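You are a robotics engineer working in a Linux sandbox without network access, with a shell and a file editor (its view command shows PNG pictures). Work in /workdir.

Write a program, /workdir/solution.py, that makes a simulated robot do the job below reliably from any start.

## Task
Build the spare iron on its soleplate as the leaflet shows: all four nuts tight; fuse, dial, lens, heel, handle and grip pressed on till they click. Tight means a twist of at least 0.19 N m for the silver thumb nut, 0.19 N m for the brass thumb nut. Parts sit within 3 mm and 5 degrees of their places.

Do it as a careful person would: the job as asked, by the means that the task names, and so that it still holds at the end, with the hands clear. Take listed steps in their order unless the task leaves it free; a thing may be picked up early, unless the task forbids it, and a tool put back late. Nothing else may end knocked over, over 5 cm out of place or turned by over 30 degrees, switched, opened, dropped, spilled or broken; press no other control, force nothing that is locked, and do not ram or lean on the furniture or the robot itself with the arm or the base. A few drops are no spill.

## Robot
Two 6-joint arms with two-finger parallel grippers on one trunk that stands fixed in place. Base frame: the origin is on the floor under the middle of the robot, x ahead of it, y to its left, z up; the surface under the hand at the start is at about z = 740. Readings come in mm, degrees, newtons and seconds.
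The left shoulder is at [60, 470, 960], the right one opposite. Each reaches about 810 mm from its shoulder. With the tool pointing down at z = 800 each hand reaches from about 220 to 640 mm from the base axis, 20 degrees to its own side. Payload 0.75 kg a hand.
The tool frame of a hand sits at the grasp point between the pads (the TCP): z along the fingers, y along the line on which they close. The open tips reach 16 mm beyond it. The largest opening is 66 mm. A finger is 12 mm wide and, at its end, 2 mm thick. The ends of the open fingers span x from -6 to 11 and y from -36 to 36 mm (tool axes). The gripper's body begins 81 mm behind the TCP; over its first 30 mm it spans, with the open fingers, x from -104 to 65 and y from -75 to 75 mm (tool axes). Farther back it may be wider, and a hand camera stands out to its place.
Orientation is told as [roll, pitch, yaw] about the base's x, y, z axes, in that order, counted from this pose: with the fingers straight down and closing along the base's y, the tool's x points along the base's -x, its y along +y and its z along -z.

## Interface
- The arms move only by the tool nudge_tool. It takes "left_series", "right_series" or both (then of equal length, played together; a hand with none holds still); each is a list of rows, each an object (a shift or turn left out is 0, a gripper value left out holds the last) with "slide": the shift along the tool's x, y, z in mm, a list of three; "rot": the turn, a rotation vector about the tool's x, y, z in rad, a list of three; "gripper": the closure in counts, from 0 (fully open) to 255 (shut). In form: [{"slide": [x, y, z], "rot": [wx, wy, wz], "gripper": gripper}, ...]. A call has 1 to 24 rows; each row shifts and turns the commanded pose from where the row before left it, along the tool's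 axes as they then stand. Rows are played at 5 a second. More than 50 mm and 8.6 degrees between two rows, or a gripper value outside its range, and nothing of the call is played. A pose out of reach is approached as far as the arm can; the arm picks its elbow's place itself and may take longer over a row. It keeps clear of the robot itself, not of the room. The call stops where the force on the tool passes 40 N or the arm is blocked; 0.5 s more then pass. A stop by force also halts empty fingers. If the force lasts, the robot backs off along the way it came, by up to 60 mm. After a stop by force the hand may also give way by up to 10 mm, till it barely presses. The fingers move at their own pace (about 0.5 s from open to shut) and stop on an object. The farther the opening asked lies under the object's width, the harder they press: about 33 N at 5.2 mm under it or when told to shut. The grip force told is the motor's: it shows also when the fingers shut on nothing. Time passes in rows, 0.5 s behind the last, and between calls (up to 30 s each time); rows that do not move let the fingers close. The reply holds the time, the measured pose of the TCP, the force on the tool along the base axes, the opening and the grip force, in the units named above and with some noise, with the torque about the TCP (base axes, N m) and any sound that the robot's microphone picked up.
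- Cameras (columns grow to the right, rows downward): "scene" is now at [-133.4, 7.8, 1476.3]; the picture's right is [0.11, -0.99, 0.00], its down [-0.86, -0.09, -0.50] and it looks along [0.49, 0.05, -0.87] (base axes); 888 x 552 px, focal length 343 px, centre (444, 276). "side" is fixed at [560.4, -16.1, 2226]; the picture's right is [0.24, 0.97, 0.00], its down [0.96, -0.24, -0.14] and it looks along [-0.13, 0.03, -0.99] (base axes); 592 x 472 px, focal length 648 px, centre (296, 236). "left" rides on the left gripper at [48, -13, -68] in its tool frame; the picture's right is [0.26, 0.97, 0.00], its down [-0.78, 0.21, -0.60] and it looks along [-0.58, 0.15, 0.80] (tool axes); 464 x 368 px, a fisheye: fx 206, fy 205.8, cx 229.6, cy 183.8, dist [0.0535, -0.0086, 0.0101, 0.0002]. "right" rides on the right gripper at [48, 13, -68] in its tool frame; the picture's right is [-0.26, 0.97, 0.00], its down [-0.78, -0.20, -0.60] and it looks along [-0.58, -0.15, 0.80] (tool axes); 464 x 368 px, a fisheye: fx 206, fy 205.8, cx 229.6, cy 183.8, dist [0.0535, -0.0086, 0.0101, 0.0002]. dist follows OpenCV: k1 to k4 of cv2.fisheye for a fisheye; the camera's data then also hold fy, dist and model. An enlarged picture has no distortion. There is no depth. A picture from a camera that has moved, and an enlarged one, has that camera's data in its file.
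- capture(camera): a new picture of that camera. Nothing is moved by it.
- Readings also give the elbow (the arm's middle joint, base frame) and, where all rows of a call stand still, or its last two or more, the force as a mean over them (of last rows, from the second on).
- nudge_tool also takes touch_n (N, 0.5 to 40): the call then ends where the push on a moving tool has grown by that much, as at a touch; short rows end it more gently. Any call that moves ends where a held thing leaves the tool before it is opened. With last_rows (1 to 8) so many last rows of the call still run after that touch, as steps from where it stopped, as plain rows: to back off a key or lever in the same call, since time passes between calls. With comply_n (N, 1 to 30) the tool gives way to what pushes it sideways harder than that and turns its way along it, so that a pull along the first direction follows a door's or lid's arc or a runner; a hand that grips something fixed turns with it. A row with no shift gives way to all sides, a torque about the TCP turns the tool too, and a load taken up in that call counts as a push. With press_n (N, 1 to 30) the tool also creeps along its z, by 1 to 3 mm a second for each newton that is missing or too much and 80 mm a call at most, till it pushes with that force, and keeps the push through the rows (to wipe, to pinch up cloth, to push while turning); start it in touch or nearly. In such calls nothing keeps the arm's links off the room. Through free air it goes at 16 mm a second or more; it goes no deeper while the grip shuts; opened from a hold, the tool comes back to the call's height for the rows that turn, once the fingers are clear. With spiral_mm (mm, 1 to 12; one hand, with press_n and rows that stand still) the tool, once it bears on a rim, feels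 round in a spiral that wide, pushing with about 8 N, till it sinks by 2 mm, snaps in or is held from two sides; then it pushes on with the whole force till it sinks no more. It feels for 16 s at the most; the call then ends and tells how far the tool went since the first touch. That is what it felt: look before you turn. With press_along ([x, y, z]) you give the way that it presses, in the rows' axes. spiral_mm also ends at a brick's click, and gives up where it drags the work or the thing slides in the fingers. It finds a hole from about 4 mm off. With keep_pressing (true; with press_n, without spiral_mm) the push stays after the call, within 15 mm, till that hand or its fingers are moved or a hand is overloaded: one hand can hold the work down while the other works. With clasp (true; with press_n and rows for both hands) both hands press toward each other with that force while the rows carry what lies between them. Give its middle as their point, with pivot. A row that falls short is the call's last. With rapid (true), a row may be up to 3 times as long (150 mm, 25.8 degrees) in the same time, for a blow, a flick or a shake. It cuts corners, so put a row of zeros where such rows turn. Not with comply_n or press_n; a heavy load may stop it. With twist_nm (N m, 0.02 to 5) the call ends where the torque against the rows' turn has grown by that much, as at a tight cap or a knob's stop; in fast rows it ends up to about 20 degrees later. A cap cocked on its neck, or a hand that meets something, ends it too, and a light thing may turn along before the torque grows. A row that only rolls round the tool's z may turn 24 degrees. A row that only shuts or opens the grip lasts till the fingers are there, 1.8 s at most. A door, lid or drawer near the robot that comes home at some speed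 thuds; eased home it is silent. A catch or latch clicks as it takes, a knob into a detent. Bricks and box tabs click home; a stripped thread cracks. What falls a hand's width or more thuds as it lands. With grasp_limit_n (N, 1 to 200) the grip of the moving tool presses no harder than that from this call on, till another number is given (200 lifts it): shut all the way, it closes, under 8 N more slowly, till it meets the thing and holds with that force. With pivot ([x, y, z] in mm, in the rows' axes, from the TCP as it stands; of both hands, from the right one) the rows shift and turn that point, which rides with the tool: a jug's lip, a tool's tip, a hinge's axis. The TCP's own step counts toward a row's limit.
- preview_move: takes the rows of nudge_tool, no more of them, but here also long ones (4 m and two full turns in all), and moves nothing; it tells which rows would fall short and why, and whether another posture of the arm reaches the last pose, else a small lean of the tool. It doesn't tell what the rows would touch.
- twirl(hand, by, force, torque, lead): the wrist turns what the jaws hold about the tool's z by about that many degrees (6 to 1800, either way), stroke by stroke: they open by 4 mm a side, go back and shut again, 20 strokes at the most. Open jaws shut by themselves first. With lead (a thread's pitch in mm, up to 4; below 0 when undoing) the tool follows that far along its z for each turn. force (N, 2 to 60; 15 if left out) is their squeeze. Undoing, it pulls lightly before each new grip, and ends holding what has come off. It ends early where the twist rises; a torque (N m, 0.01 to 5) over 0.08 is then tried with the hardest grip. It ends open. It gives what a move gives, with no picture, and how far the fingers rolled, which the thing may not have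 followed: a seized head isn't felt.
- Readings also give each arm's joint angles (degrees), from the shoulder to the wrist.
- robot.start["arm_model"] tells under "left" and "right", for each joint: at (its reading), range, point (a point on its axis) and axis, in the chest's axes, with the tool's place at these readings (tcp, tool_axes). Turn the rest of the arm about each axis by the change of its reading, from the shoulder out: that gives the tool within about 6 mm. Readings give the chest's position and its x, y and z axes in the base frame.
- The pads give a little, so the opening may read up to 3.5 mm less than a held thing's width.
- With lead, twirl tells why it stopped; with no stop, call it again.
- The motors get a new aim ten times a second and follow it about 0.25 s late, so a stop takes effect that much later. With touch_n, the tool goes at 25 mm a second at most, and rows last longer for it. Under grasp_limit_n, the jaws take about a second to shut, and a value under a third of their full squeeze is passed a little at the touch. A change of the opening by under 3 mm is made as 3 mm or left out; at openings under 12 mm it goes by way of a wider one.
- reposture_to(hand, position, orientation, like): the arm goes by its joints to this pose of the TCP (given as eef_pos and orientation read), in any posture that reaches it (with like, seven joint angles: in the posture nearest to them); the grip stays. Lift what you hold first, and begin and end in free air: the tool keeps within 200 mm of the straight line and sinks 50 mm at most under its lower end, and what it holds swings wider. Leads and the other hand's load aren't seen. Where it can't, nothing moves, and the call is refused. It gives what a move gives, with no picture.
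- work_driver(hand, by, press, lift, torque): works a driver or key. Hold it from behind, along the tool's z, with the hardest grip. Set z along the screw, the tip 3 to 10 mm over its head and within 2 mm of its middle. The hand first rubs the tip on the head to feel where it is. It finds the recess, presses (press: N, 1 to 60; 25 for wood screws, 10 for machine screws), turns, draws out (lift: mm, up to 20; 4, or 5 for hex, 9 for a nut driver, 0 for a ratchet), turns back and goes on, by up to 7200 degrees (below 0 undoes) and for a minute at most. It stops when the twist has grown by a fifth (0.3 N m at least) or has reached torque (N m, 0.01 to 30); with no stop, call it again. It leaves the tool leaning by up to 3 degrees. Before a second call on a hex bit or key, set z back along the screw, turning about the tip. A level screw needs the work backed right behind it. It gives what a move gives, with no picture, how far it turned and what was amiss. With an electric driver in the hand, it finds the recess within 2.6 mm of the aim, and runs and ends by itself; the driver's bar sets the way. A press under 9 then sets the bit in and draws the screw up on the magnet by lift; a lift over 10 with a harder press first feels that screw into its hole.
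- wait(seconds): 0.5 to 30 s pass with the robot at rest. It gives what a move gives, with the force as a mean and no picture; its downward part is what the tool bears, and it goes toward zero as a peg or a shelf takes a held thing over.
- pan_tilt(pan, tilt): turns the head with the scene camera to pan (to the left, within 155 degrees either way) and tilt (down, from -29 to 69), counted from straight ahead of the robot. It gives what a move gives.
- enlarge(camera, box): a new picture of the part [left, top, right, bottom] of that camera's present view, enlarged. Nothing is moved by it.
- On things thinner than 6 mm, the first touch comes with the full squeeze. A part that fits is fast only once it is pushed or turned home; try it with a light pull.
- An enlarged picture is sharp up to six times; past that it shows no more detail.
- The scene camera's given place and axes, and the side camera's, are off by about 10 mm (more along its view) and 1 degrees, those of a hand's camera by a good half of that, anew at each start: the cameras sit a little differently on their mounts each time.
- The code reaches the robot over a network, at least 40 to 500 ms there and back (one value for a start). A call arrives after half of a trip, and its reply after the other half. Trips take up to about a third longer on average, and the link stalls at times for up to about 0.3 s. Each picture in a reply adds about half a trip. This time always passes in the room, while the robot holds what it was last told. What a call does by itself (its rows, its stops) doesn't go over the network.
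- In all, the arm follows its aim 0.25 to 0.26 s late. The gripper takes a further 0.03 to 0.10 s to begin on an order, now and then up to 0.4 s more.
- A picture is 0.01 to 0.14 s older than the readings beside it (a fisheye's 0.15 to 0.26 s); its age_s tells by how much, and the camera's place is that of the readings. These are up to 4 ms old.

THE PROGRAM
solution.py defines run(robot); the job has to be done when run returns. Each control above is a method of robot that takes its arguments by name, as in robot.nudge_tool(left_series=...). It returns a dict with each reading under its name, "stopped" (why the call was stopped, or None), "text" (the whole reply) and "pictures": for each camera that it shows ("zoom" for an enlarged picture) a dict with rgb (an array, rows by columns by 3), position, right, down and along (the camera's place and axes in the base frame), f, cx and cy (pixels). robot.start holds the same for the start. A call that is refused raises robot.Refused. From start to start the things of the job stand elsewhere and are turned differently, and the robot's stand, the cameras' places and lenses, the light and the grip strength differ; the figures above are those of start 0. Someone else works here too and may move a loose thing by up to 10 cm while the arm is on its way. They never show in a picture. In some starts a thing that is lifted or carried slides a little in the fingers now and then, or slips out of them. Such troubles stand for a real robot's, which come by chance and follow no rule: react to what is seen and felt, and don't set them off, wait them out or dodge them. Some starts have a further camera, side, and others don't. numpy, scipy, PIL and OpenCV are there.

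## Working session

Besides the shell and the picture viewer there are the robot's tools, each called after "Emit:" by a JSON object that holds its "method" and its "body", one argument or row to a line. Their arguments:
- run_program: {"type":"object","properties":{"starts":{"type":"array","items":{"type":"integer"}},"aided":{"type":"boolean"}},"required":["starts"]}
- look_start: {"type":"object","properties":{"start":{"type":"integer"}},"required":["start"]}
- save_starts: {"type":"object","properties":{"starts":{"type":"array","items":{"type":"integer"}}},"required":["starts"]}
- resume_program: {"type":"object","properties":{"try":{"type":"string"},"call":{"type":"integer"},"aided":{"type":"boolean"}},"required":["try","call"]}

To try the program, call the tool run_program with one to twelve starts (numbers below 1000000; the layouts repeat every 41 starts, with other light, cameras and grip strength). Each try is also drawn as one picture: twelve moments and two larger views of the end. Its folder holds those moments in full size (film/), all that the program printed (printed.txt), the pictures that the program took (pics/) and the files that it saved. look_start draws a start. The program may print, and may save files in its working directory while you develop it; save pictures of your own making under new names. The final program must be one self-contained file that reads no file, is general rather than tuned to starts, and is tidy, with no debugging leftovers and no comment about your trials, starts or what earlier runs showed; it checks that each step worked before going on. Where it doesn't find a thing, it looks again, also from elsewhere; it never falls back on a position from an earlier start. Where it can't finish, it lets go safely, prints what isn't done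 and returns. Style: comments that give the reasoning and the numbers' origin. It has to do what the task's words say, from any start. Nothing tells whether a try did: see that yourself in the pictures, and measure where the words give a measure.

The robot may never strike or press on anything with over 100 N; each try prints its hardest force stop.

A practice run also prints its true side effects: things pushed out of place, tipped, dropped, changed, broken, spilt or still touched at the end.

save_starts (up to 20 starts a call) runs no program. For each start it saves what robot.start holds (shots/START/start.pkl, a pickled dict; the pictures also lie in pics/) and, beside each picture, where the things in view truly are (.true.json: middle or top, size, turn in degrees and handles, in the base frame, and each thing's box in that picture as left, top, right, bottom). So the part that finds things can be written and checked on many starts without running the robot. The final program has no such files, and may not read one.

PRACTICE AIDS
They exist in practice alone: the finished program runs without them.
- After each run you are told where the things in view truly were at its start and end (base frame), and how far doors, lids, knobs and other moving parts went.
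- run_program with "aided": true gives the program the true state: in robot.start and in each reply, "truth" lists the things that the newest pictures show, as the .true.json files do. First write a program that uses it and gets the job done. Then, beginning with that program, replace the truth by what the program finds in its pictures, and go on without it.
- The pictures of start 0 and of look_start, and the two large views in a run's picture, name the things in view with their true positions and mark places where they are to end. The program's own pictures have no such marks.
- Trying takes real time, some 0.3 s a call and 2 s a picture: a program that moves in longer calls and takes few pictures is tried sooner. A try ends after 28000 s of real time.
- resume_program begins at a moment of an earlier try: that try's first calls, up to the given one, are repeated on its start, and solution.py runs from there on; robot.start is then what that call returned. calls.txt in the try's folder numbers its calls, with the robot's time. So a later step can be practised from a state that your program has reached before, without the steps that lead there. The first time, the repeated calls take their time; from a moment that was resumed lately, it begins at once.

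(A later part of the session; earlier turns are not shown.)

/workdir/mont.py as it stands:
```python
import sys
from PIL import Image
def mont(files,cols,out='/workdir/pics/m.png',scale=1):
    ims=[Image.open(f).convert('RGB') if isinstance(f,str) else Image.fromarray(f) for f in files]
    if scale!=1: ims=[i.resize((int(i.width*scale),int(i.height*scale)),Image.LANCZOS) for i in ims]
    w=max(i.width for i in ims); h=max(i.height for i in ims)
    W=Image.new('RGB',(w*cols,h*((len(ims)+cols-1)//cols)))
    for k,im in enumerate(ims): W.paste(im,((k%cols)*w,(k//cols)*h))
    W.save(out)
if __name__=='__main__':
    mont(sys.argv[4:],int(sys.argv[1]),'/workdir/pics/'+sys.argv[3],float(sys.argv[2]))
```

```bash
cd /workdir && cat src/60_survey.py; sed -n 200,328p src/30_vision.py
```

```text
# ---------------------------------------------------------------------------------------------------------------------
# Finding the parts
# ---------------------------------------------------------------------------------------------------------------------

def plan_view(views, low, high, scale=1.7):
    """Joins views taken from one place into a picture that looks straight down, at scale pixels to a mm of table."""
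    eye = views[0].T[:3, 3]
    xs, ys = np.arange(low[0], high[0], 1 / scale), np.arange(high[1], low[1], -1 / scale)
    rgb, seen = np.zeros((len(ys), len(xs), 3), np.uint8), np.zeros((len(ys), len(xs)), bool)
    for top in range(0, len(ys), 100):
        X, Y = np.meshgrid(xs, ys[top:top + 100])
        # The views differ only in what they crop and enlarge. They fade out toward their borders, hiding the seams.
        P = apply(inv(views[0].T), np.dstack([X, Y, 0 * X]))
        total, weights = 0, 1e-6
        for view in views:
            p = view.pixels(P).astype(np.float32)
            fade = np.clip(np.minimum(p, view.size - 1 - p).min(2, keepdims=True) / 40, 0, 1)
            total, weights = total + fade * cv2.remap(view.rgb, p, None, cv2.INTER_CUBIC), weights + fade
        rgb[top:top + 100], seen[top:top + 100] = np.rint(total / weights), weights[..., 0] > 0.1
    joined = View({"rgb": rgb, "position": eye, "right": (1, 0, 0), "down": (0, -1, 0), "along": (0, 0, -1), "f": scale * eye[2],
                   "cx": (eye[0] - xs[0]) * scale + 0.5, "cy": (ys[0] - eye[1]) * scale + 0.5}, views[0].gains)
    joined.seen = seen
    return joined


def spot_evidence(views, kind, T, screens):
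    """Adds up how much darker than their surroundings a part's spots are. Each that is not counts against."""
    evidence = 0.0
    for view, (spot, radius) in itertools.product(views, kind.spots):
        S = T @ spot
        if S[:3, 2] @ unit(view.T[:3, 3] - S[:3, 3]) > 0.2 and not screened(view, apply(inv(view.T), [S[:3, 3]]), screens)[0]:
            inner, outer = (view.colours(view.project(apply(S, ring(circle(r, n=12), 0)))[None])[0]
                            for r in (0.55 * radius, 1.3 * radius + 1))
            inner, outer = np.percentile(inner, 25, axis=0), np.median(outer, 0)  # light may fall into one side of a hole
            evidence += np.clip(((outer - inner) / (outer + 15)).max(), 0, 0.4) / 0.2 - 1
    return evidence


def tell_apart(views, kind, found, screens, loyalty=0.0):
    """Chooses by the part's spots between a fitted pose and its doubles. Where no spot shows, loyalty speaks for the
    pose as it was, and after that most parts stand upright."""
    fits = []
    for double in sorted(kind.doubles, key=lambda D: -spot_evidence(views, kind, found.T @ D, screens))[:4]:
        other = fit(views, kind.shape, found.T @ double, doubt(1.5, 3), screens, (4, 3))
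        other.evidence = spot_evidence(views, kind, other.T, screens)
        liking = 0.5 * (other.T[2, 2] > 0.7) + loyalty * np.allclose(double, np.eye(4))
        fits.append((0.3 * other.merit + other.evidence + liking, other))
    return max(fits, key=lambda pair: pair[0])[1] if fits else found


class Part:
    """A part at pose T, as seen from a place. Near an edge of the ground it may be tilted, and higher or lower along
    the line of sight."""

    def __init__(self, kind, T, ground, eye):
        self.kind, self.name, self.shape, self.T = kind, kind.name, kind.shape, T
        self.doubt = doubt((2.5, 2.5, 0.7), (2, 2, 6))
        if not ground.is_flat(self.points(), 8):
            sight = np.append(4 * unit(eye - self.middle()), np.zeros(3))
            self.doubt = doubt((2.5, 2.5, 1), 7) + np.outer(sight, sight)
        self.fitted = False  # whether it is on its guides
        self.examined = False  # whether a hand's camera has seen it
        self.studied = False  # whether it is known on which side its holes are

    def points(self):
        return apply(self.T, self.shape.points)

    def middle(self):
        return apply(self.T, self.shape.middle)


class Trial:
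    """Fits parts to a view without knowing how they lie."""
    SURE, LIKELY = 0.55, 0.36  # shares of a part's edges; chance fits reach about 0.3

    def __init__(self, view, scene, screens):
        self.view, self.scene, self.screens = view, scene, list(screens)

    def seated(self, shape, T):
        """Slides a pose along the line of sight to the lowest place at which the part does not sink into the ground."""
        points, ground = apply(T, shape.cloud(shape.radius // 12 + 2)), self.scene.ground
        ray = apply(T, shape.middle) - self.view.T[:3, 3]
        rise = -points[:, 2].min()
        for _ in range(24):
            moved = points + ray * rise / ray[2]
            sunk = (ground.bottom(moved, 2) - moved[:, 2]).max()
            if sunk < 0.3:
                break
            rise += min(sunk, 4)
        return shift(ray * rise / ray[2]) @ T

    def poses_at(self, kind, at, tilt):
        """Poses worth trying at a point: each way to lie at each heading, or upright and tilted to eight sides."""
        shape = kind.shape
        leans = [turn(rad(angle) * np.array([math.cos(a), math.sin(a), 0])) for a in np.arange(8) * math.pi / 4
                 for angle in ((14,) if shape.radius > 25 else (20, 38))] if tilt else [np.eye(4)]
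        for rest in kind.rests[:1] if tilt else kind.rests:
            spun = (kind.round or len(kind.doubles) > 4) and abs(rest[2, 2]) > 0.99
            stride = (10 if shape.radius > 40 else 15) * (2 if tilt else 1)
            for heading, lean in itertools.product([0] if spun else range(0, 360, stride), leans):
                yield self.seated(shape, shift(at) @ lean @ rot_z(rad(heading)) @ pose(rest[:3, :3]) @ shift(-shape.middle))
        post = self.scene.boards[1] @ shift(HEEL_POST)
        if kind.name == "heel" and angle_between(post[:3, 3] - self.view.T[:3, 3], at - self.view.T[:3, 3]) < 60 / self.distance(at):
            yield from (post @ rot_z(rad(heading)) for heading in range(0, 360, 10))

    def distance(self, at):
        return np.linalg.norm(at - self.view.T[:3, 3])

    def best_of(self, shape, poses):
        """Slides each pose's outline over the view, and fits the eight that lie best."""
        view, tried = self.view, []
        for T in poses:
            edges, middle = Edges(view, shape, T, self.screens[:1], 140), apply(T, shape.middle)
            per_mm = view.f[0] / (middle - view.T[:3, 3]).dot(view.T[:3, 2])
            large = shape.radius * per_mm > 60
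            if len(edges) > 15:
                for score, slid in edges.best_shifts((0.6 * shape.radius + 6) * per_mm, *((3.0, 2) if large else (1.5, 1)), keep=2):
                    tried.append((score, large, shift(view.on_level(view.project(middle) + slid, middle[2]) - middle) @ T))
        fits = [fit([view], shape, T, doubt((4, 4, 1), 8), self.screens, (9, 5, 3) if large else (4, 3))
                for _, large, T in sorted(tried, key=lambda entry: -entry[0])[:8]]
        for found in fits:
            found.merit += 0.4 * (found.T[2, 2] > 0.7)  # most parts stand upright
        return max(fits, key=lambda candidate: candidate.merit, default=Fit(np.eye(4)))

    def try_at(self, kind, at, thorough=False):
        """The best fit of a kind of part near a point. A small part on uneven ground is also tried tilted."""
        view, shape = self.view, kind.shape
        best = self.best_of(shape, self.poses_at(kind, at, False))
        uneven = not self.scene.ground.is_flat(apply(best.T, shape.points), 3)
        if uneven and (thorough or best.support > self.LIKELY and shape.radius < 25):
            best = max(best, self.best_of(shape, self.poses_at(kind, at, True)), key=lambda candidate: candidate.merit)
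        if best.support > self.LIKELY and shape.radius > 40:  # it may have locked onto the wrong edge of a thin wall
            found = locate([view], shape, self.seated(shape, best.T), doubt((2, 2, 1), 2), self.screens, 3, 0.8)
            best = max(best, found, key=lambda candidate: candidate.support)
        return tell_apart([view], kind, best, self.screens) if best.support > self.LIKELY else best


class Search(Trial):
    """Looks for parts in a plan view: their outlines are tried where their paint stands out from the ground."""
    SHRINK = 2

    def __init__(self, view, scene, blinds=()):
        super().__init__(view, scene, [*blinds, *scene.screens()])
        self.per_mm = view.f[0] / view.T[2, 3] / self.SHRINK
        self.colours = np.ascontiguousarray(view.smooth[::self.SHRINK, ::self.SHRINK])
        top, jig, wood, self.taken = np.zeros((4, *self.colours.shape[:2]), np.float32)
        self.cover(top, box(*TABLE, -1, 0), np.eye(4), 1, 0)
        top = cv2.erode(top * view.seen[::self.SHRINK, ::self.SHRINK], np.ones((7, 7)))
        self.cover(jig, STAND, np.eye(4), 1)
        for shape, T in zip(BOARDS + RACKS, scene.boards * 2):
            self.cover(wood, shape, T, 1, 0)
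        for shape, T in [(LEAFLET, scene.leaflet), *((part.shape, part.T) for part in scene.parts), *blinds]:
            self.cover(self.taken, shape, T, 1, 8 if shape is LEAFLET else 2)
        # The edges of the furniture and of known parts must not speak for another part.
        view.novel = cv2.erode(view.seen.astype(np.float32), np.ones((9, 9)))
        view.novel *= cv2.resize(1 - 0.8 * cv2.erode(self.taken, np.ones((5, 5))), view.size.tolist())
        for shape, T in (*zip(BOARDS + RACKS + PEGS, scene.boards * 3), (STAND, np.eye(4)), (box(*TABLE, -25, 0), np.eye(4))):
            for p in Edges(view, shape, T, count=3000).p:
                cv2.circle(view.novel, np.rint(p).astype(int), 3, 0.3, -1)
        # On a board, whatever is not wood stands out. On the bare table it takes a tint, a lighter grey, or sharp
        # edges that run in several directions, unlike those of a shadow.
        grey, tint = self.colours.mean(2), np.linalg.norm(chroma(self.colours), axis=2)
        bare = top * (1 - jig) * (1 - wood) * (1 - self.taken) * (tint < 0.06) + 1e-4
        size = (int(45 * self.per_mm),) * 2
        lighter = grey * cv2.blur(bare, size) / cv2.blur((grey + 1) * bare, size) - 1
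        self.odd = np.maximum.reduce([tint / 0.05 - 1, lighter / 0.08 - 1, self.corners(grey)]).clip(0, 1)
        self.odd = np.where(wood > 0, 1 - self.like(WOOD, 0.5), self.odd) * top * (1 - 0.6 * jig) * (1 - self.taken)

    def corners(self, grey):
        """From 0 to 0.7, how strongly edges that stand out from the picture's grain run in several directions."""
        detail = np.log(grey + 20) - np.log(cv2.GaussianBlur(grey, (0, 0), 1.5) + 20)
        gx, gy = (cv2.Sobel(detail, cv2.CV_32F, dx, 1 - dx, scale=0.125) for dx in (1, 0))
        power = gx * gx + gy * gy + 1e-12
        grain = cv2.medianBlur((np.sqrt(power) * 5000).clip(0, 255).astype(np.uint8), 51) / np.float32(5000)
        strength = (np.sqrt(power) / (0.003 + 2.5 * grain) - 1).clip(0, 1)
        strength *= (self.view.novel[::self.SHRINK, ::self.SHRINK] == 1) * (1 - self.taken)
        whole, c, s = (cv2.GaussianBlur(strength * a, (0, 0), 5 * self.per_mm)
                       for a in (1, (gx * gx - gy * gy) / power, 2 * gx * gy / power))
        return np.minimum(4 * (whole - np.hypot(c, s)), 0.7)

    def like(self, paint, strict):
        return likeness(self.colours, (np.array(paint) * (1, 1, strict, 1, 1)).astype(np.float32))

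    def cover(self, image, shape, T, value, grow=2):
        """Fills a shape's silhouette, and so many pixels round it, in one of the shrunk images."""
        corners = np.rint(self.view.project(apply(T, shape.triangles)) / self.SHRINK).clip(-3e4, 3e4).astype(np.int32)
        for triangle in corners:
            cv2.fillConvexPoly(image, triangle, value)
        cv2.polylines(image, list(corners), True, value, 2 * grow + 1)

    def leads(self, kind, count):
        """Points at which a part of this kind may lie, the likeliest first."""
        paint = kind.shape.paints[0]
        like = self.like(paint, 0.4 if paint[2] < 0.2 else 0.7) * self.odd
        radius = kind.shape.radius * self.per_mm
        score = cv2.GaussianBlur(like, (0, 0), 0.4 * radius) - 0.5 * cv2.blur(like, (int(4 * radius),) * 2)
        for _ in range(count):
            y, x = np.unravel_index(score.argmax(), score.shape)
            if score[y, x] < 0.03:
                return
            yield self.view.on_level(np.array([x, y], float) * self.SHRINK, 15)
            cv2.circle(score, (int(x), int(y)), int(min(radius + 9 * self.per_mm, 40 * self.per_mm)), -1, -1)

    def filling(self, kind, T):
        """How much of a part's silhouette stands out from the ground, and is not taken by another part."""
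        x, y = np.rint(self.view.project(apply(T, kind.shape.cloud(4.0))) / self.SHRINK).astype(int).T
        return self.odd[y.clip(0, len(self.odd) - 1), x.clip(0, self.odd.shape[1] - 1)].mean()

    def accept(self, kind, found):
        part = Part(kind, self.seated(kind.shape, found.T), self.scene.ground, self.view.T[:3, 3])
        part.found = found; part.fill = self.filling(kind, found.T)  # DEV
        self.scene.parts.append(part)
        self.screens.append((part.shape, part.T))
        self.cover(self.odd, part.shape, part.T, 0)

    def find(self, kinds):
        """Looks for a part of each of the kinds, and returns the kinds of those that it did not find.

        Plain cases are settled first, beginning with large and colourful parts, for bits of which the others could be
        taken. That leaves fewer leads for the rest, which are then tried tilted too, and of those the best fits win.
        """
        left, fits = sorted(kinds, key=lambda kind: (kind.shape.paints[0, 2] < 0.2, -kind.shape.radius)), []
        for thorough in (False, True):
            for kind in dict.fromkeys(left):
                for at in self.leads(kind, 4 + left.count(kind)):
                    found = self.try_at(kind, at, thorough)
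                    if found.support > self.SURE and self.filling(kind, found.T) > 0.3:
                        self.accept(kind, found)
                        left.remove(kind)
                        if kind not in left:
                            break
                    elif found.support > self.LIKELY and not self.scene.refuted(kind, found.T):
                        fits.append((kind, found))
        for kind, found in sorted(fits, key=lambda pair: -pair[1].support * min(self.filling(pair[0], pair[1].T), 0.5)):
            if kind in left and self.filling(kind, found.T) > 0.15:
                self.accept(kind, found)
                left.remove(kind)
        return left


class Scene:
    """What stands where on the table."""
    WHOLE = np.array([-610, -240]), np.array([610, 390])

    def __init__(self, head):
        self.head, self.parts, self.forgotten = head, [], []
        self.boards = [np.eye(4), np.eye(4)]
        self.bench = self.leaflet = self.ground = self.fixed = None

    def survey(self, kinds):
        """Brings the map up to date, and looks for one more part of each of the kinds. Returns those not found."""
        view, boards, eye = self.overview(*self.WHOLE), self.boards, self.head.wide.T
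        self.place_furniture(view)
        unsure = []
        for part in self.loose():
            side = int(part.middle()[0] > 0)
            moves = self.boards[side] @ inv(boards[side]), self.head.wide.T @ inv(eye)  # with its board, or with the table
            supports = [fit([view], part.shape, move @ part.T, doubt(1, 2), self.screens(part), (4, 3)).support for move in moves]
            part.T = moves[np.argmax(supports)] @ part.T
            unsure += [part] * (max(supports) < 0.45)
        self.parts = [part for part in self.parts if part not in unsure]
        left = Search(view, self).find([*kinds, *(part.kind for part in unsure)])
        note("survey", "", [part.name for part in unsure], [kind.name for kind in left], *(six(T)[:2] for T in self.boards))
        for part in unsure:  # a part that can't be made out is taken to be where it was, till a hand has a look
            if part.kind in left:
                left.remove(part.kind)
                self.parts.append(part)
        return left

    def place_furniture(self, view):
        """The jig and the boards are loose. Each is fitted to the picture, and then the camera to all of them."""
        for _ in range(3):
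            jig, *boards = (locate([view], shape, T, doubt((8, 8, 0.01), (0.001, 0.001, 2)), self.screens(), 6, 0.6).T
                            for shape, T in zip((STAND, *BOARDS), (np.eye(4), *self.boards)))
            self.boards = [inv(jig) @ T for T in boards]
            self.bench = sum((shape.moved(T) for shape, T in zip(BOARDS, self.boards)), STAND)
            found = fit([view], self.bench, jig, doubt(4, 0.4), self.screens(), count=1500)
            view.T, self.head.wide.T = inv(found.T) @ view.T, inv(found.T) @ self.head.wide.T
        leaflets = [shift(0, 182, 0) @ rot_z(rad(heading)) for heading in range(-9, 10, 3)]
        for stray in ((30, 12, 0.1), (2, 2, 0.1)):  # its printed frame, 8 mm inside its edge, can be taken for that edge
            self.leaflet = max((locate([self.head.wide, view], LEAFLET, T, doubt(stray, (0.1, 0.1, 2)), tries=1, enough=0.6)
                                for T in leaflets), key=lambda candidate: candidate.support).T
            leaflets = [self.leaflet @ shift(x, y, 0) for x in (-8, 0, 8) for y in (-5, 0, 5)]
        self.map_heights()

    def map_heights(self):
        """ground is what parts can lie on, and fixed is all that stays where it is."""
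        self.ground = Room([(STAND, np.eye(4)), *zip(BOARDS + RACKS, self.boards * 2),
                            *((part.shape, part.T) for part in self.parts if part.fitted)])
        self.fixed = Room([(TRAYS, np.eye(4)), (LEAFLET, self.leaflet), *zip(PEGS, self.boards)], self.ground)

    def overview(self, low, high):
        """A plan view of a part of the table, from enlarged tiles of the head camera's picture."""
        wide, width = self.head.wide, 160  # 5.5 times enlarged
        grid = np.dstack(np.meshgrid(*np.linspace(low, high, 40).T, [0])).reshape(-1, 3)
        p = np.clip(wide.project(grid), 0, wide.size)
        tile = wide.size * width / wide.size[0]
        tiles = []
        for y in spread_over(p[:, 1], tile[1]):
            row = p[abs(p[:, 1] - y) < tile[1] / 2 + 3]
            tiles += [self.head.enlarge(np.array([x, y]), width) for x in spread_over(row[:, 0], tile[0])]
        return plan_view(tiles, low, high)

    def loose(self):
        return [part for part in self.parts if not part.fitted]

    def forget(self, part):
        self.parts.remove(part)
        self.forgotten.append(part)

    def refuted(self, kind, T):
        """Whether such a part has already been sought there in vain."""
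        return any(part.kind is kind and np.linalg.norm(part.middle() - apply(T, kind.shape.middle)) < 6 for part in self.forgotten)

    def room(self, *without):
        return Room([(part.shape, part.T) for part in self.parts if part not in without], self.fixed)

    def screens(self, without=None):
        return [(part.shape, part.T) for part in self.parts if part is not without] + list(zip(RACKS, self.boards))


def spread_over(values, width, overlap=6):
    """The middles of as few overlapping stretches of that width as cover the values."""
    low, high = values.min(), values.max()
    count = math.ceil((high - low - overlap) / (width - overlap))
    return np.linspace(low + width / 2, high - width / 2, count) if count > 1 else [(low + high) / 2]
        lines = self.p[:, None, :] + s[None, :, None] * self.normals[:, None, :]
        side = 1.5 * np.column_stack([-self.normals[:, 1], self.normals[:, 0]])[:, None, :]
        left, mid, right = (self.view.colours(lines + k * side) for k in (-1, 0, 1))
        profile = (left + mid + right) / 3
        slope = np.sqrt((((profile[:, 3:-1] - profile[:, 1:-3]) / 2) ** 2).mean(2))
        crossing = np.sqrt((((right - left)[:, 3:-3] / 3) ** 2).mean(2))  # an edge that runs another way
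        before, here, after = slope[:, :-2], slope[:, 1:-1], slope[:, 2:]
        crest = (here >= before) & (here > after) & (crossing < 0.6 * here + 0.3)
        self.offsets = s[3:-3] + 0.5 * (after - before) / np.maximum(2 * here - before - after, 1e-6) * crest
        # The camera's sharpening draws a faint second edge beside a strong one.
        strongest = cv2.dilate(np.ascontiguousarray(here, np.float32), np.ones((1, 7), np.uint8))
        worth = edge_worth(here, profile[:, 3:-3].mean(2)) * np.minimum(2 * here / (strongest + 1e-6), 1) ** 2
        # An outline has the shape's paint on its inner side, a crease on either.
        like = likeness(profile, self.paints[:, None, :].astype(np.float32))
        inner, outer = np.maximum(like[:, :-6], like[:, 1:-5]), np.maximum(like[:, 6:], like[:, 5:-1])
        suits = np.where(self.outline[:, None], inner, np.maximum(inner, outer))
        self.worth = crest * worth * (0.1 + 0.9 * suits)
        if self.view.novel is not None:
            self.worth *= cv2.remap(self.view.novel, lines[:, 3:-3].astype(np.float32), None, cv2.INTER_NEAREST)
        return self

    def match(self, T, width):
        """With the shape moved to T, each point's offset to its likeliest edge, and the weight of that match."""
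        moved = ((self.view.project(apply(T, self.X)) - self.p) * self.normals).sum(1)
        gaps = self.offsets - moved[:, None]
        weights = self.worth / (1 + (gaps / width) ** 2) ** 2
        rows, best = np.arange(len(self)), weights.argmax(1)
        return gaps[rows, best], weights[rows, best]

    def slopes(self, T, about, normals=None):
        """Pixels moved along the normals per mm of shift and per radian of turn about a point (world axes)."""
        W = apply(T, self.X)
        p = self.view.project(W + 0.01 * np.vstack([np.zeros(3), np.eye(3)])[:, None, :])
        g = ((p[1:] - p[0]) * (self.normals if normals is None else normals)).sum(2).T / 0.01
        return np.hstack([g, np.cross(W - about, g)])

    def best_shifts(self, reach, blur=1.5, stride=1, keep=1):
        """The shifts in the picture, up to reach pixels, that lay the points best on edges, as (score, shift)."""
        edges = self.view.edge_map(blur, stride)
        r, n = int(reach / stride) + 1, self.normals
        twice = np.column_stack([n[:, 0] ** 2 - n[:, 1] ** 2, 2 * n[:, 0] * n[:, 1]]).astype(np.float32)
        size = np.array(edges.shape[1::-1])
        cells = np.clip(np.round(self.p / stride).astype(int), 0, size - 1)
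        low, high = cells.min(0), cells.max(0) + 1
        stencil = np.zeros((*(high - low)[::-1], 2), np.float32)
        np.add.at(stencil, (cells[:, 1] - low[1], cells[:, 0] - low[0]), twice)
        a, b = np.maximum(low - r, 0), np.minimum(high + r, size)
        area = cv2.copyMakeBorder(np.ascontiguousarray(edges[a[1]:b[1], a[0]:b[0]]), a[1] - low[1] + r,
                                  high[1] + r - b[1], a[0] - low[0] + r, high[0] + r - b[0], cv2.BORDER_CONSTANT)
        score = cv2.matchTemplate(area, stencil, cv2.TM_CCORR) / len(self)
        found = []
        for _ in range(keep):
            y, x = np.unravel_index(score.argmax(), score.shape)
            found.append((float(score[y, x]), np.array([x - r, y - r], float) * stride))
            cv2.circle(score, (int(x), int(y)), int(3 * blur / stride) + 2, -1.0, -1)
        return found


def nudged(T, step, about):
    return shift(step[:3]) @ turn(step[3:], about) @ T


def doubt(shifts, turns, axes=None):
    """The covariance of a pose from its spreads (mm, degrees) along and about the given axes, else the world's."""
    spreads = np.concatenate([np.broadcast_to(shifts, 3), np.radians(np.broadcast_to(turns, 3))])
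    A = np.kron(np.eye(2), np.eye(3) if axes is None else axes[:3, :3]) * spreads
    return A @ A.T


class Fit:
    """A fitted pose T, with the share of the model's edges that the picture bears out, the number of points looked at,
    the step from the prior pose and the information that the picture gave (shift of the shape's middle, turn)."""

    def __init__(self, T, support=0.0, count=0, step=np.zeros(6), information=np.zeros((6, 6)), surprise=0.0):
        self.T, self.support, self.count = T, support, count
        self.step, self.information, self.surprise = step, information, surprise
        self.evidence = 0.0  # from the part's spots, if they were looked for
        # Each point that is borne out speaks for the pose, each one that is not against it.
        self.merit = (support - 0.2) * min(count, 400) ** 0.5 - 0.04 * surprise


def fit(views, shape, T, covariance, screens=(), reaches=(8, 4, 3), count=300, prior=None):
    """Moves a shape till its edges lie on those of the pictures. The covariance (about the shape's middle) says how
    far it is likely to be from the prior pose, which is the first guess unless given."""
    prior = T if prior is None else prior
    stiffness = np.linalg.inv(covariance)

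    def off_prior():
        return np.concatenate([apply(T, shape.middle) - apply(prior, shape.middle), vector_of(T @ inv(prior))])

    for reach in reaches:
        looks = [edges.scan(reach) for edges in (Edges(view, shape, T, screens, count) for view in views) if len(edges)]
        if not looks:
            return Fit(T)
        slopes = [edges.slopes(T, apply(T, shape.middle)) for edges in looks]
        for width in np.geomspace(reach * 0.8, max(reach * 0.3, 1.0), 4):
            H, b = np.zeros((6, 6)), np.zeros(6)
            for edges, J in zip(looks, slopes):
                gap, weight = edges.match(T, width)
                weight = weight * 0.25 / max(width / 2, 1) ** 2  # neighbours share their errors: four count as one
                H += J.T @ (J * weight[:, None])
                b += J.T @ (gap * weight)
            T = nudged(T, np.linalg.solve(H + stiffness, b - stiffness @ off_prior()), apply(T, shape.middle))
    weights = np.concatenate([edges.match(T, 2.5)[1] for edges in looks])
    step = off_prior()
    return Fit(T, float(weights.mean()), len(weights), step, H, float(step @ stiffness @ step))


def locate(views, shape, T, covariance, screens=(), tries=6, enough=0.55, count=300):
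    """Like fit, for a pose too uncertain to be fitted at once: the outline is first slid over the first picture, from
    the prior pose and then from poses drawn from its covariance, till one fit is good enough."""
    view, middle, draws = views[0], apply(T, shape.middle), np.random.default_rng(0)
    best = fit(views, shape, T, covariance, screens, count=count)
    for attempt in range(tries):
        if best.support >= enough and best.surprise < 20:
            break
        guess = nudged(T, draws.multivariate_normal(np.zeros(6), covariance), middle) if attempt else T
        edges = Edges(view, shape, guess, screens, count)
        if len(edges) < 12:
            continue
        about = apply(guess, shape.middle)
        J = np.array([edges.slopes(guess, about, axis).mean(0) for axis in np.eye(2)])
        spread = J @ covariance @ J.T
        reach = min(3.5 * math.sqrt(np.trace(spread)) + 3, 160)
        for _, slid in edges.best_shifts(reach, *((3.0, 2) if reach > 30 else (1.5, 1)), keep=2):
            start = nudged(guess, covariance @ J.T @ np.linalg.solve(spread + 0.01 * np.eye(2), slid), about)
            found = fit(views, shape, start, covariance, screens, (12, 7, 4, 3), count, prior=T)
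            best = max(best, found, key=lambda candidate: candidate.merit)
    return best
```

```bash
cd /workdir && for s in 0 5; do echo == $s; grep -v -E " sight | neighbour " runs/025_start$s/notes.txt | tail -22 | cut -c1-170; done; cat dev/dry.py
```

```text
== 0
#336 t0 - route silver nut 
#340 t450 l examine silver nut [32] sup 0.63 n411 step [-0.2  0.8 -0.6] [-0.3  0.6 -0.7]
#340 t450 l route silver nut 
#340 t450 l TROUBLE silver nut no hand can get at the silver nut
#348 t0 - survey  [] [] [-1.8 -2.8] [-2.  -2.3]
#348 t0 - route silver nut 
#352 t461 l examine silver nut [33] sup 0.62 n410 step [ 0.6  0.6 -0.3] [-0.3  0.3 -1. ]
#352 t461 l route silver nut 
#352 t461 l TROUBLE silver nut no hand can get at the silver nut
#360 t0 - survey  [] [] [-1.8 -2.8] [-2.  -2.3]
#360 t0 - route silver nut 
#364 t473 l examine silver nut [34] sup 0.54 n410 step [-0.2  0.8 -0.9] [-0.6  0.3 -0.7]
#364 t473 l route silver nut 
#364 t473 l TROUBLE silver nut no hand can get at the silver nut
#372 t0 - survey  [] [] [-1.8 -2.8] [-2.  -2.2]
#372 t0 - route silver nut 
#376 t484 l examine silver nut [35] sup 0.60 n409 step [-0.2  2.  -0.7] [-0.6  0.2 -0.5]
#376 t484 l route silver nut 
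#376 t484 l TROUBLE silver nut no hand can get at the silver nut
#384 t0 - survey  [] [] [-1.8 -2.8] [-2.  -2.3]
#384 t0 - FAILED silver nut the silver nut could not be fitted
#384 t0 - STOP  Trouble('the silver nut could not be fitted')
== 5
#320 t0 - route silver nut 
#324 t541 l examine silver nut [27] sup 0.68 n411 step [-0.6  0.3 -0.6] [ 0.6  0.3 -1.7]
#324 t541 l route silver nut 
#324 t541 l TROUBLE silver nut no hand can get at the silver nut
#337 t0 - survey  [] [] [-0.7 -1.5] [-0.9 -1.5]
#337 t0 - route silver nut 
#341 t563 l examine silver nut [28] sup 0.68 n412 step [-0.6  0.2 -0.4] [0.3 0.1 0.1]
#341 t563 l route silver nut 
#341 t563 l TROUBLE silver nut no hand can get at the silver nut
#354 t0 - survey  [] [] [-0.7 -1.4] [-0.9 -1.6]
#354 t0 - route silver nut 
#358 t584 l examine silver nut [29] sup 0.69 n411 step [-0.5  0.4 -0.7] [0.9 0.3 0.1]
#358 t584 l route silver nut 
#358 t584 l TROUBLE silver nut no hand can get at the silver nut
#371 t0 - survey  [] [] [-0.7 -1.5] [-0.9 -1.5]
#371 t0 - route silver nut 
#375 t606 l examine silver nut [30] sup 0.66 n413 step [-0.5  0.2 -0.4] [0.2 0.  0.1]
#375 t606 l route silver nut 
#375 t606 l TROUBLE silver nut no hand can get at the silver nut
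#388 t0 - survey  [] [] [-0.7 -1.4] [-0.9 -1.6]
#388 t0 - FAILED silver nut the silver nut could not be fitted
#388 t0 - STOP  Trouble('the silver nut could not be fitted')
# kinematic dry run: perfect perception, no contacts
exec(open('/workdir/dev/dv.py').read())
import traceback
VERB=os.environ.get('V')
OUT=[]
def note(tag,who,*a):
    if a and isinstance(a[0],Fit): return
    l='t%.0f %s %s %s'%(R.clock,tag,getattr(who,'name',who),' '.join(('%.1f'%x if isinstance(x,(float,np.floating)) else str(np.round(x)) if isinstance(x,np.ndarray) else str(x)) for x in a))
    OUT.append((tag,who,a,l))
    if VERB: print(l)
class Fake:
    class Refused(Exception): pass
    def __init__(s):
        s.start=pickle.load(open('/workdir/shots/0/start.pkl','rb')); s.clock=0; s.r=dict(s.start); s.calls=0; s.low=1
    def reply(s,a,stopped=None):
        q=a.aim-Arm.lag(a.aim,a.moving); T=a.shoulder@forward(q)
        s.r[a.side+'_eef_pos']=T[:3,3]; s.r[a.side+'_orientation']=Rotation.from_matrix(T[:3,:3]@DOWN).as_euler('xyz',degrees=True)
        s.r['stopped']=stopped; s.r['text']='snap'; s.calls+=1; return dict(s.r)
    def nudge_tool(s,**k):
        side='left' if 'left_series' in k else 'right'; a=J.arms[side=='right']; rows=k[side+'_series']; s.clock+=len(rows)*.2+.8
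        if 'gripper' in rows[0]:
            g=rows[0]['gripper']; s.r[side+'_width']=66*(1-g/255) if g<255 else s.width; s.clock+=.5
        return s.reply(a)
    def reposture_to(s,hand,**k):
        s.clock+=1.5; return s.reply(J.arms[hand=='right'])
_pl=Arm.place_by_joints
def pl(self,aim,**k): self.aim=aim; _pl(self,aim,**k)
Arm.place_by_joints=pl
Arm.zoom=lambda s,*a:None
_follow=Arm.follow
class DJ(Job):
    def views_of(s,*a): R.clock+=2; return []
    def examine(s,part): R.clock+=2; part.examined=True; return True
    def check_hold(s,*a,**k): s.held.T=s.active.tool()@s.in_hand
    def find_home(s,step,views): return step.home
    def look_round(s,kind=None,near=None):
        if kind: raise SystemError('look_for')
        return True
    def pick(s,part,route): R.width=route.grasp.width; return Job.pick(s,part,route)
    def release(s):
        p=s.held; Job.release(s)
        if p.fitted: p.T=shift(0,0,7 if s.step.pitch else 0)@s.step.home
    def strokes(s,poses,height,pitch):
        t,_=Job.strokes(s,poses,height,pitch); return t,2*(height-t*pitch<0)
    def go(s,goal,opening=None):
        arm=s.active; load=None if s.held is None else apply(s.in_hand,s.held.shape.cloud(5.0)); room=s.scene.room(s.held)
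        def fol(path,*a,**k):
            P=arm.tool(np.array([blendq for i in range(len(path)-1) for blendq in np.linspace(path[i],path[i+1],4)])) if len(path)>1 else arm.tool(np.array(path))
            g=room.hand_gap(P,arm.width if opening is None else opening,2).min(); gl=99 if load is None else room.gap(P,load,2).min()
            if min(g,gl)<2: note('CLOSE',getattr(s,'step',''),float(g),float(gl))
            return _follow(arm,path,*a,**k)
        arm.follow=fol
        try: Job.go(s,goal,opening)
        finally: del arm.follow
def setup(s):
    global R,J
    R=Fake(); J=DJ(R); parts,boards,leaf,base=pickle.load(open('/workdir/dev/sv_%s.pkl'%s,'rb'))
    sc=J.scene; sc.boards=boards; sc.leaflet=leaf; sc.map_heights()
    sc.parts=[Part(KINDS[n],T,sc.ground,np.array([0,-600,700])) for n,T in parts]; J.scene=sc
    for a in J.arms: a.start_up(); a.base=base; a.mount=camtool(a.side)
    return J
if __name__=='__main__':
  for s in sys.argv[1:]:
    J=setup(s); t0=time.time(); res=[]
    for st in J.steps:
        OUT.clear(); J.step=st
        try: J.do(st)
        except (Trouble,SystemError) as e:
            res.append('%s FAIL(%s)'%(st.name,[l for t,w,a,l in OUT if t=='TROUBLE'][:1])); J.held=None
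            p=st.part or [p for p in J.scene.forgotten if p.kind is st.kind][0]; st.part=p; p.T=st.home; p.fitted=True
            if p not in J.scene.parts: J.scene.parts.append(p)
            continue
        n=sum(t=='width' for t,w,a,l in OUT); cost=[a[0] for t,w,a,l in OUT if t=='route' and a]
        x=['x%d'%n]*(n>1)+['c%.1f'%cost[-1]]*int(cost[-1]>2.2)+['%s%d/%.0f'%(a[0][0],a[1],a[2]) for t,w,a,l in OUT if t=='arc']+[l.split(None,1)[1][:70] for t,w,a,l in OUT if t in('TROUBLE','CLOSE')][:2]
        if x: res.append(st.name[:6]+' '+' '.join(x))
    print(s,'jig',inv(J.arms[0].base)[:2,3].round(),'%.0fs %d calls cpu %.0f:'%(R.clock,R.calls,time.time()-t0),'; '.join(res),flush=True)
```

```bash
cd /workdir && export OMP_NUM_THREADS=1 OPENBLAS_NUM_THREADS=1; grep -v -E " sight | neighbour " runs/025_start0/notes.txt | grep -E "route|STEP|make way|TROUBLE|arc|calib" | head -30 | cut -c1-150; cat dev/why.py | head -40; cat dev/dv.py
```

```text
#21 t37 l calibrated left 4 [-6.7  0.2 -4.3]
#32 t64 r calibrated right 4 [-2.9 -5.1 -0.1]
#32 t64 r STEP element 
#32 t64 r route element 0.6 0 17 False
#73 t106 l STEP insulator 
#73 t106 l route insulator 0.2 0 17 False
#114 t145 l STEP pressure plate 
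#114 t145 l route pressure plate 3.8 0 10 [ -61.4 -165.     0. ]
#144 t183 l route pressure plate 0.6 0 21 False
#194 t231 l STEP silver nut 
#194 t231 l route silver nut 0.0 0 15 False
#210 t246 l TROUBLE silver nut the part slipped out of the fingers
#218 t0 - route silver nut 0.0 0 14 False
#252 t286 l arc silver nut left 180 0.0
#300 t414 l STEP silver nut 
#300 t414 l route silver nut 
#304 t418 l route silver nut 
#304 t418 l TROUBLE silver nut no hand can get at the silver nut
#312 t0 - route silver nut 
#316 t428 l route silver nut 
#316 t428 l TROUBLE silver nut no hand can get at the silver nut
#324 t0 - route silver nut 
#328 t438 l route silver nut 
#328 t438 l TROUBLE silver nut no hand can get at the silver nut
#336 t0 - route silver nut 
#340 t450 l route silver nut 
#340 t450 l TROUBLE silver nut no hand can get at the silver nut
#348 t0 - route silver nut 
#352 t461 l route silver nut 
#352 t461 l TROUBLE silver nut no hand can get at the silver nut
# plans only: for each layout and step, say whether there's a route, and why not
src=open('/workdir/dev/dry.py').read().split("if __name__")[0]; exec(src)
for s in sys.argv[1:]:
    J=setup(s); res=[]
    for st in J.steps:
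        if os.environ.get('K') and st.name!=os.environ['K']:
            p=[p for p in J.scene.parts if p.kind is st.kind and not p.fitted][0]; p.T=st.home; p.fitted=True; J.scene.ground=Room([(p.shape,p.T)],J.scene.ground); continue
        parts=[p for p in J.scene.parts if p.kind is st.kind and not p.fitted]; t0=time.time()
        b=Station(st.kind,st.home,J.arms,st.over+14); m0=np.isfinite(b.costs).any(2).sum(); b.check(J.scene.room(*parts),st.drop); m1=np.isfinite(b.costs).any(2).sum()
        rs=[(plan(p,J.arms,J.scene.room(p),[],b),p) for p in parts]; t0=time.time()-t0
        r,p=min(rs,key=lambda x:x[0].cost if x[0] else 1e9); room=J.scene.room(p)
        if r is None:
            a=Station(p.kind,p.T,J.arms,HOVER); n0=np.isfinite(a.costs).any(2).sum(); a.check(room); n1=np.isfinite(a.costs).any(2).sum()
            d=min(np.hypot(*(p.middle()-apply(x.base,x.shoulder[:3,3]))[:2]) for x in J.arms)
            res.append('NO %s at %s d%.0f up %s start %d/%d goal %d/%d'%(p.name,p.middle().round(),d,p.T[2,:3].round(1),n1,n0,m1,m0))
        elif r.cost>float(os.environ.get('C',7)) or skew_between(r.skew,np.eye(4))>1 or t0>6: res.append('%s c%.1f g%d s%.0f %.0fs'%(p.name[:6],r.cost,p.kind.grasps.index(r.grasp),skew_between(r.skew,np.eye(4)),t0))
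        p.T=st.home; p.fitted=True; J.scene.ground=Room([(p.shape,p.T)],J.scene.ground)
    if res: print(s,'; '.join(res),flush=True)
# dev helpers: loads src/*.py up to a given prefix
import glob,os,pickle,json,sys,time
def _load(upto='99'):
    for f in sorted(glob.glob('/workdir/src/*.py')):
        if os.path.basename(f)[:2]<=upto: exec(compile(open(f).read(),f,'exec'),globals())
_load(os.environ.get('UPTO','99'))
from PIL import Image
np.set_printoptions(suppress=True,precision=2,linewidth=200)
sys.path.insert(0,'/workdir')
from mont import mont
def loadpic(path):
    d=json.load(open(path[:-4]+'.json')); d['rgb']=np.array(Image.open(path).convert('RGB')); return d
def draw(view,items,screens=(),scale=1,img=None,count=1500,color=(255,0,255)):
    if img is None: img=cv2.resize(view.rgb,None,fx=scale,fy=scale,interpolation=cv2.INTER_CUBIC)
    for k,(sh,T) in enumerate(items):
        E=Edges(view,sh,T,list(screens)+[it for j,it in enumerate(items) if j!=k],count)
        if not len(E): continue
        p=(E.p+0.5)*scale-0.5
        for q in np.round(p).astype(int):
            if 0<=q[0]<img.shape[1] and 0<=q[1]<img.shape[0]: img[q[1],q[0]]=color
    return img
def rectify(views,x0,x1,y0,y1,z,res=4,T=np.eye(4),grid=10):
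    # top view in frame T: columns +x, rows -y
    xs=x0+(np.arange(int((x1-x0)*res))+.5)/res; ys=y1-(np.arange(int((y1-y0)*res))+.5)/res
    X,Y=np.meshgrid(xs,ys); P=apply(T,np.dstack([X,Y,np.full_like(X,z)]))
    out=np.zeros((*X.shape,3),np.uint8)
    for v in views:
        p=v.project(P).astype(np.float32); ok=v.inside(p,0)
        out[ok]=cv2.remap(v.rgb,p,None,cv2.INTER_CUBIC)[ok]
    if grid:
        for x in np.arange(np.ceil(x0/grid)*grid,x1,grid):
            c=int((x-x0)*res); out[::4,c]=(255,0,0); cv2.putText(out,'%d'%x,(c+1,10),0,0.33,(0,0,255),1)
        for y in np.arange(np.ceil(y0/grid)*grid+1e-6,y1,grid):
            c=int((y1-y)*res); out[c,::4]=(255,0,0); cv2.putText(out,'%d'%round(y),(1,c-1),0,0.33,(0,0,255),1)
    return out
def tpose(t): return shift(t['centre'])@rot_z(rad(t['yaw']))
def run005():
    P='/workdir/runs/005_start0/pics/%03d_zoom.png'
    C=pickle.load(open('/workdir/dev/cam005.pkl','rb'))
    g1,g2=[white_balance(loadpic('/workdir/runs/005_start0/pics/000_%s.png'%c)['rgb']) for c in ('side','scene')]
    side=[View(loadpic(P%i),g1) for i in range(82,102,2)]; scene=[View(loadpic(P%i),g2) for i in range(83,102,2)]
    for v in side: v.T=C['side']
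    for v in scene: v.T=C['scene']
    return side,scene
J0=shift(480,39,740)@rot_z(rad(-90))
def triang(v1,p1,v2,p2):
    A=np.zeros((3,3)); b=np.zeros(3)
    for v,p in ((v1,p1),(v2,p2)):
        d=v.rays(np.array(p,float)); M=np.eye(3)-np.outer(d,d); A+=M; b+=M@v.T[:3,3]
    return np.linalg.solve(A,b)
def camtool(side):
    s=1 if side=='left' else -1
    u,_,vt=np.linalg.svd(np.array([[.256*s,.9667,0],[-.7758,.2054*s,-.5966],[-.5767,.1528*s,.8025]]).T); return pose(u@vt,(47.5,-12.6*s,-68.5))
def loadlog(run):
    L=pickle.load(open('/workdir/runs/%s/log.pkl'%run,'rb')); out=[]
    for e in L:
        if 'png' in e:
            rgb=cv2.imdecode(e['png'],cv2.IMREAD_UNCHANGED); T=e['T']
            pic=dict(rgb=rgb,right=T[:3,0],down=T[:3,1],along=T[:3,2],position=T[:3,3],f=e['f'][0],fy=e['f'][1],cx=e['centre'][0]+.5,cy=e['centre'][1]+.5)
            if e['dist'] is not None: pic.update(dist=e['dist'],model='fisheye')
            v=View(pic,e['gains']); v.q=e['q']; e['v']=v
        out.append(e)
    return out
def bright(rgb):
    k=200/np.percentile(rgb.max(2),97); return np.clip(rgb*max(k,1),0,255).astype(np.uint8)
```

```bash
cd /workdir && export OMP_NUM_THREADS=1 OPENBLAS_NUM_THREADS=1; awk '/STEP silver/{c++} c>=1' runs/025_start0/notes.txt | grep -v -E " sight | neighbour " | head -24 | cut -c1-150; echo; awk '/STEP silver/{c++} c>=1' runs/025_start5/notes.txt | grep -v -E " sight | neighbour | screwed | stop " | head -24 | cut -c1-150; V=1 python3 dev/dry.py 0 2>&1 | grep -E "silver" | grep -E "route|arc"; V=1 python3 dev/dry.py 5 2>&1 | grep -E "silver" | grep -E "route|arc"
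```

```text
#194 t231 l STEP silver nut 
#194 t231 l route silver nut 0.0 0 15 False
#198 t234 l examine silver nut [19] sup 0.59 n412 step [-1.4 -0.5 -0.5] [ 0.1 -0.3 -0.1]
#205 t241 l grasp silver nut 0.1 [ 0.5 -0.4  0.1] 46.7 [ -32.7   43.5   81.8    2.5   55.6 -120.8]
#206 t242 l width silver nut 23.8 24.7
#207 t243 l hoist  0.0 [ 0.6 -0.9 -2. ] 495.6 492.1 None
#208 t243 l hold silver nut [20] sup 0.63 n293 step [-1.4 -0.3  1. ] [0.9 0.  0.4]
#210 t246 l TROUBLE silver nut the part slipped out of the fingers
#218 t0 - survey  [] [] [-0.2 -0.5] [-0.4 -0. ]
#218 t0 - route silver nut 0.0 0 14 False
#222 t258 l examine silver nut [21] sup 0.59 n410 step [ 0.6  0.1 -1.5] [-0.2 -0.3  1.5]
#228 t264 l grasp silver nut -0.4 [-0.4  1.  -0.4] 46.7 [-34.   42.   84.7   3.4  55.1  57. ]
#229 t265 l width silver nut 22.2 24.7
#230 t266 l hoist  0.0 [ 0.1  0.8 -0.9] 487.5 480.7 None
#231 t266 l hold silver nut [22] sup 0.50 n270 step [0.2 0.3 0.6] [-0.1  0.5  0.1]
#235 t269 l hold silver nut [23] sup 0.53 n416 step [-0.2 -0.1  0.2] [ 0.5  0.2 -0.4]
#235 t269 l guide silver nut [24] sup 0.76 n340 step [0.1 0.  0.2] [ 0.   0.  -0.1]
#240 t274 l entry silver nut 35.7 42.4 [-0.4 -0.5 35.7] 0.0
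#246 t278 l seat silver nut 7.6 0.0 [0.7 0.2 7.6]
#246 t278 l start silver nut 145
#252 t286 l examine silver nut [25] sup 0.65 n383 step [ 0.1  0.7 -0.4] [-0.1  0.2  0. ]
#252 t286 l check silver nut 0.5 6.4 0.4
#252 t286 l arc silver nut left 180 0.0
#273 t340 l examine silver nut [26] sup 0.61 n411 step [ 0.4 -0.   0.5] [ 0.  -0.3 -0.1]

#177 t264 l STEP silver nut 
#177 t264 l route silver nut 0.0 0 14 False
#181 t272 l examine silver nut [16] sup 0.62 n407 step [ 0.1 -0.9 -0.1] [0.5 0.8 0.2]
#189 t283 l grasp silver nut 0.1 [1.3 0.5 0.1] 46.7 [-40.   26.1 116.5   3.3  39.   48.1]
#190 t284 l width silver nut 23.8 24.7
#191 t286 l hoist  0.0 [-0.9 -1.7 -2.3] 367.4 361.8 None
#192 t286 l hold silver nut [17] sup 0.54 n294 step [-0.7  0.2 -0.3] [ 0.  -0.4  0.1]
#196 t290 l hold silver nut [18] sup 0.62 n443 step [-0.1 -0.2  0.2] [-0.  -0.   0.1]
#196 t290 l guide silver nut [19] sup 0.74 n356 step [0.1 0.1 0.2] [0. 0. 0.]
#203 t300 l entry silver nut 38.3 42.4 [ 1.4 -0.4 38.3] 0.0
#213 t311 l seat silver nut 4.6 0.0 [1.9 0.8 4.6]
#213 t311 l start silver nut 150
#219 t321 l examine silver nut [20] sup 0.66 n379 step [2.2 2.7 2.7] [ 1.1 -0.1  0.3]
#219 t321 l check silver nut 0.8 6.4 0.6
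#219 t321 l arc silver nut left 180 0.0
#242 t384 l examine silver nut [21] sup 0.67 n410 step [ 0.2 -0.1  0.9] [ 0.3 -0.1  0.2]
#253 t424 l examine silver nut [22] sup 0.66 n396 step [-0.2  0.1 -0. ] [ 0.6 -0.1  0. ]
#268 t468 l examine silver nut [23] sup 0.66 n407 step [-0.7 -0.2 -0.3] [ 0.1 -0.3  0.1]
#269 t471 l clicked silver nut 0.8 -0.0 0.3 [-0.7 -0.2 -0. ]
#269 t471 l STEP silver nut 
#269 t471 l route silver nut 
#273 t477 l examine silver nut [24] sup 0.68 n414 step [ 0.6 -0.3 -0.3] [-0.3  0.7 -0.1]
#273 t477 l route silver nut 
#273 t477 l TROUBLE silver nut no hand can get at the silver nut
t175 route silver nut 0.0 0 14 False
t224 arc silver nut left 180 0.0
t369 route silver nut 0.2 0 11 False
t416 arc silver nut left 125 20.0
t131 route silver nut 0.0 0 14 False
t177 arc silver nut left 180 0.0
t321 route silver nut 0.2 0 19 False
t367 arc silver nut left 125 20.0
```

```bash
cd /workdir && for s in 0 2 5 9 19 21 24 30 35 37; do d=runs/025_start$s; echo $s $(stat -c %y $d/fits/001.jpg | cut -c12-19) $(stat -c %y $d/notes.txt | cut -c12-19) calls $(grep -c '^#' $d/spy.txt) pics $(grep -cE '^#[0-9]+ (capture|enlarge)' $d/spy.txt) $(grep -o 'clock: [0-9.]*' $d/spy.txt | tail -1) $(tail -1 $d/printed.txt | cut -c1-330); done; ls runs/025_start21 runs/025_start21/pics | head -30; ls runs/025_start21/pics | wc -l
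```

```text
0 06:08:07 06:21:01 calls 384 pics 132 clock: 487.2 eleme:43 insul:39 press:86 silve:183 silve:FAIL74 cpu 65 mem 337
2 06:07:26 06:44:41 calls 896 pics 408 clock: 1544.9 eleme:39 insul:38 press:FAIL1404 cpu 602 mem 337
5 06:08:08 06:22:51 calls 388 pics 157 clock: 610.6 eleme:53 insul:46 press:87 silve:207 silve:FAIL139 cpu 76 mem 335
9 06:07:26 06:47:17 calls 904 pics 448 clock: 1666.2 eleme:48 insul:37 press:FAIL1506 cpu 611 mem 339
19 06:07:14 06:21:47 calls 433 pics 179 clock: 618.6 eleme:43 insul:33 press:FAIL453 cpu 174 mem 339
21 06:07:16 07:27:05 calls 1959 pics 430 clock: 2689.1 eleme:56 insul:50 press:135 silve:264 silve:227 termi:42 therm:197 space:930 space:84 fuse:69 skirt:48 hood:42 brass:246 brass:FAIL218 cpu 155 mem 345
24 06:07:47 07:25:24 calls 1571 pics 332 clock: 2510.3 eleme:71 insul:70 press:242 silve:417 silve:253 termi:118 therm:278 space:52 space:201 fuse:278 skirt:62 hood:151 brass:FAIL239 cpu 121 mem 332
30 06:08:23 07:22:56 calls 1992 pics 410 clock: 2708.9 eleme:47 insul:38 press:55 silve:199 silve:203 termi:828 therm:37 space:39 space:35 fuse:109 skirt:135 hood:193 brass:321 brass:178 heel:FAIL178 cpu 208 mem 341
35 06:06:49 07:07:08 calls 1091 pics 226 clock: 1675.8 eleme:45 insul:35 press:51 silve:241 silve:272 termi:33 therm:26 space:75 space:42 fuse:42 skirt:80 hood:81 brass:264 brass:FAIL321 cpu 71 mem 332
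37 06:08:32 06:25:58 calls 458 pics 183 clock: 762.5 eleme:52 insul:57 press:FAIL571 cpu 162 mem 341
runs/025_start21:
calls.txt
film
film.png
fits
notes.txt
pics
play.txt
printed.txt
solution.py
spy.txt

runs/025_start21/pics:
000_left.json
000_left.png
000_right.json
000_right.png
000_scene.json
000_scene.png
000_side.json
000_side.png
005_scene.json
005_scene.png
006_zoom.json
006_zoom.png
007_zoom.json
007_zoom.png
008_zoom.json
008_zoom.png
009_zoom.json
868
```

```bash
cd /workdir && awk '/^#25[3-9] |^#26[0-2] /{print; getline; print substr($0,1,200)}' runs/025_start0/spy.txt | cut -c1-220
```

```text
#253 nudge_tool {'left_series': 24}
   clock: 292.3 | left_force: [-2.4, 0.6, -4.2] | left_torque: [-0.12, -0.29, -0.06] | left_width: 35.1 | left_finger_force: 0.0 | left_joint angles: [43.3, 51.5, 0.0, 45.5, -3.5, 84.1, -48.6] | right
#254 nudge_tool {'left_series': 24}
   clock: 297.8 | left_force: [-2.0, 1.8, -5.0] | left_torque: [-0.22, -0.16, -0.02] | left_width: 35.1 | left_finger_force: 0.0 | left_joint angles: [43.0, 51.3, 0.0, 45.6, -3.3, 83.8, 75.6] | right_
#255 nudge_tool {'left_series': 4}
   clock: 299.1 | left_force: [-10.4, 8.6, 0.7] | left_torque: [0.19, 0.19, -0.02] | left_width: 35.1 | left_finger_force: 0.0 | left_joint angles: [42.9, 54.3, 0.0, 45.4, -3.2, 81.6, 90.4] | right_fo
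#256 nudge_tool {'left_series': 1}
   clock: 299.9 | left_force: [-3.4, 2.5, -1.8] | left_torque: [-0.04, -0.07, 0.02] | left_width: 35.1 | left_finger_force: 0.0 | left_joint angles: [42.9, 54.4, 0.0, 45.2, -3.2, 81.6, 89.9] | right_f
#257 enlarge {'camera': 'left', 'box': [165, 47, 304, 186]}
#258 capture {'camera': 'left'}
#259 nudge_tool {'left_series': 3}
   clock: 301.2 | left_force: [2.9, -2.0, 5.0] | left_torque: [0.21, 0.18, -0.01] | left_width: 35.1 | left_finger_force: 0.0 | left_joint angles: [42.8, 55.5, 0.0, 47.1, -3.3, 78.4, 90.1] | right_for
#260 nudge_tool {'left_series': 1}
   clock: 302.0 | left_force: [3.8, -2.8, 4.6] | left_torque: [0.2, 0.17, 0.0] | left_width: 35.1 | left_finger_force: 0.1 | left_joint angles: [42.8, 55.6, 0.0, 47.5, -3.3, 77.9, 90.1] | right_force:
#261 nudge_tool {'left_series': 1}
   clock: 302.7 | left_force: [4.4, -1.9, 3.7] | left_torque: [0.14, 0.22, 0.03] | left_width: 35.1 | left_finger_force: 0.0 | left_joint angles: [43.0, 56.0, 0.0, 47.6, -3.4, 77.4, 90.4] | right_forc
#262 nudge_tool {'left_series': 1}
   clock: 303.6 | left_force: [0.8, -0.5, 3.0] | left_torque: [0.19, 0.13, -0.03] | left_width: 35.1 | left_finger_force: 0.0 | left_joint angles: [43.1, 56.4, 0.0, 47.8, -3.4, 76.9, 90.6] | right_for
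```

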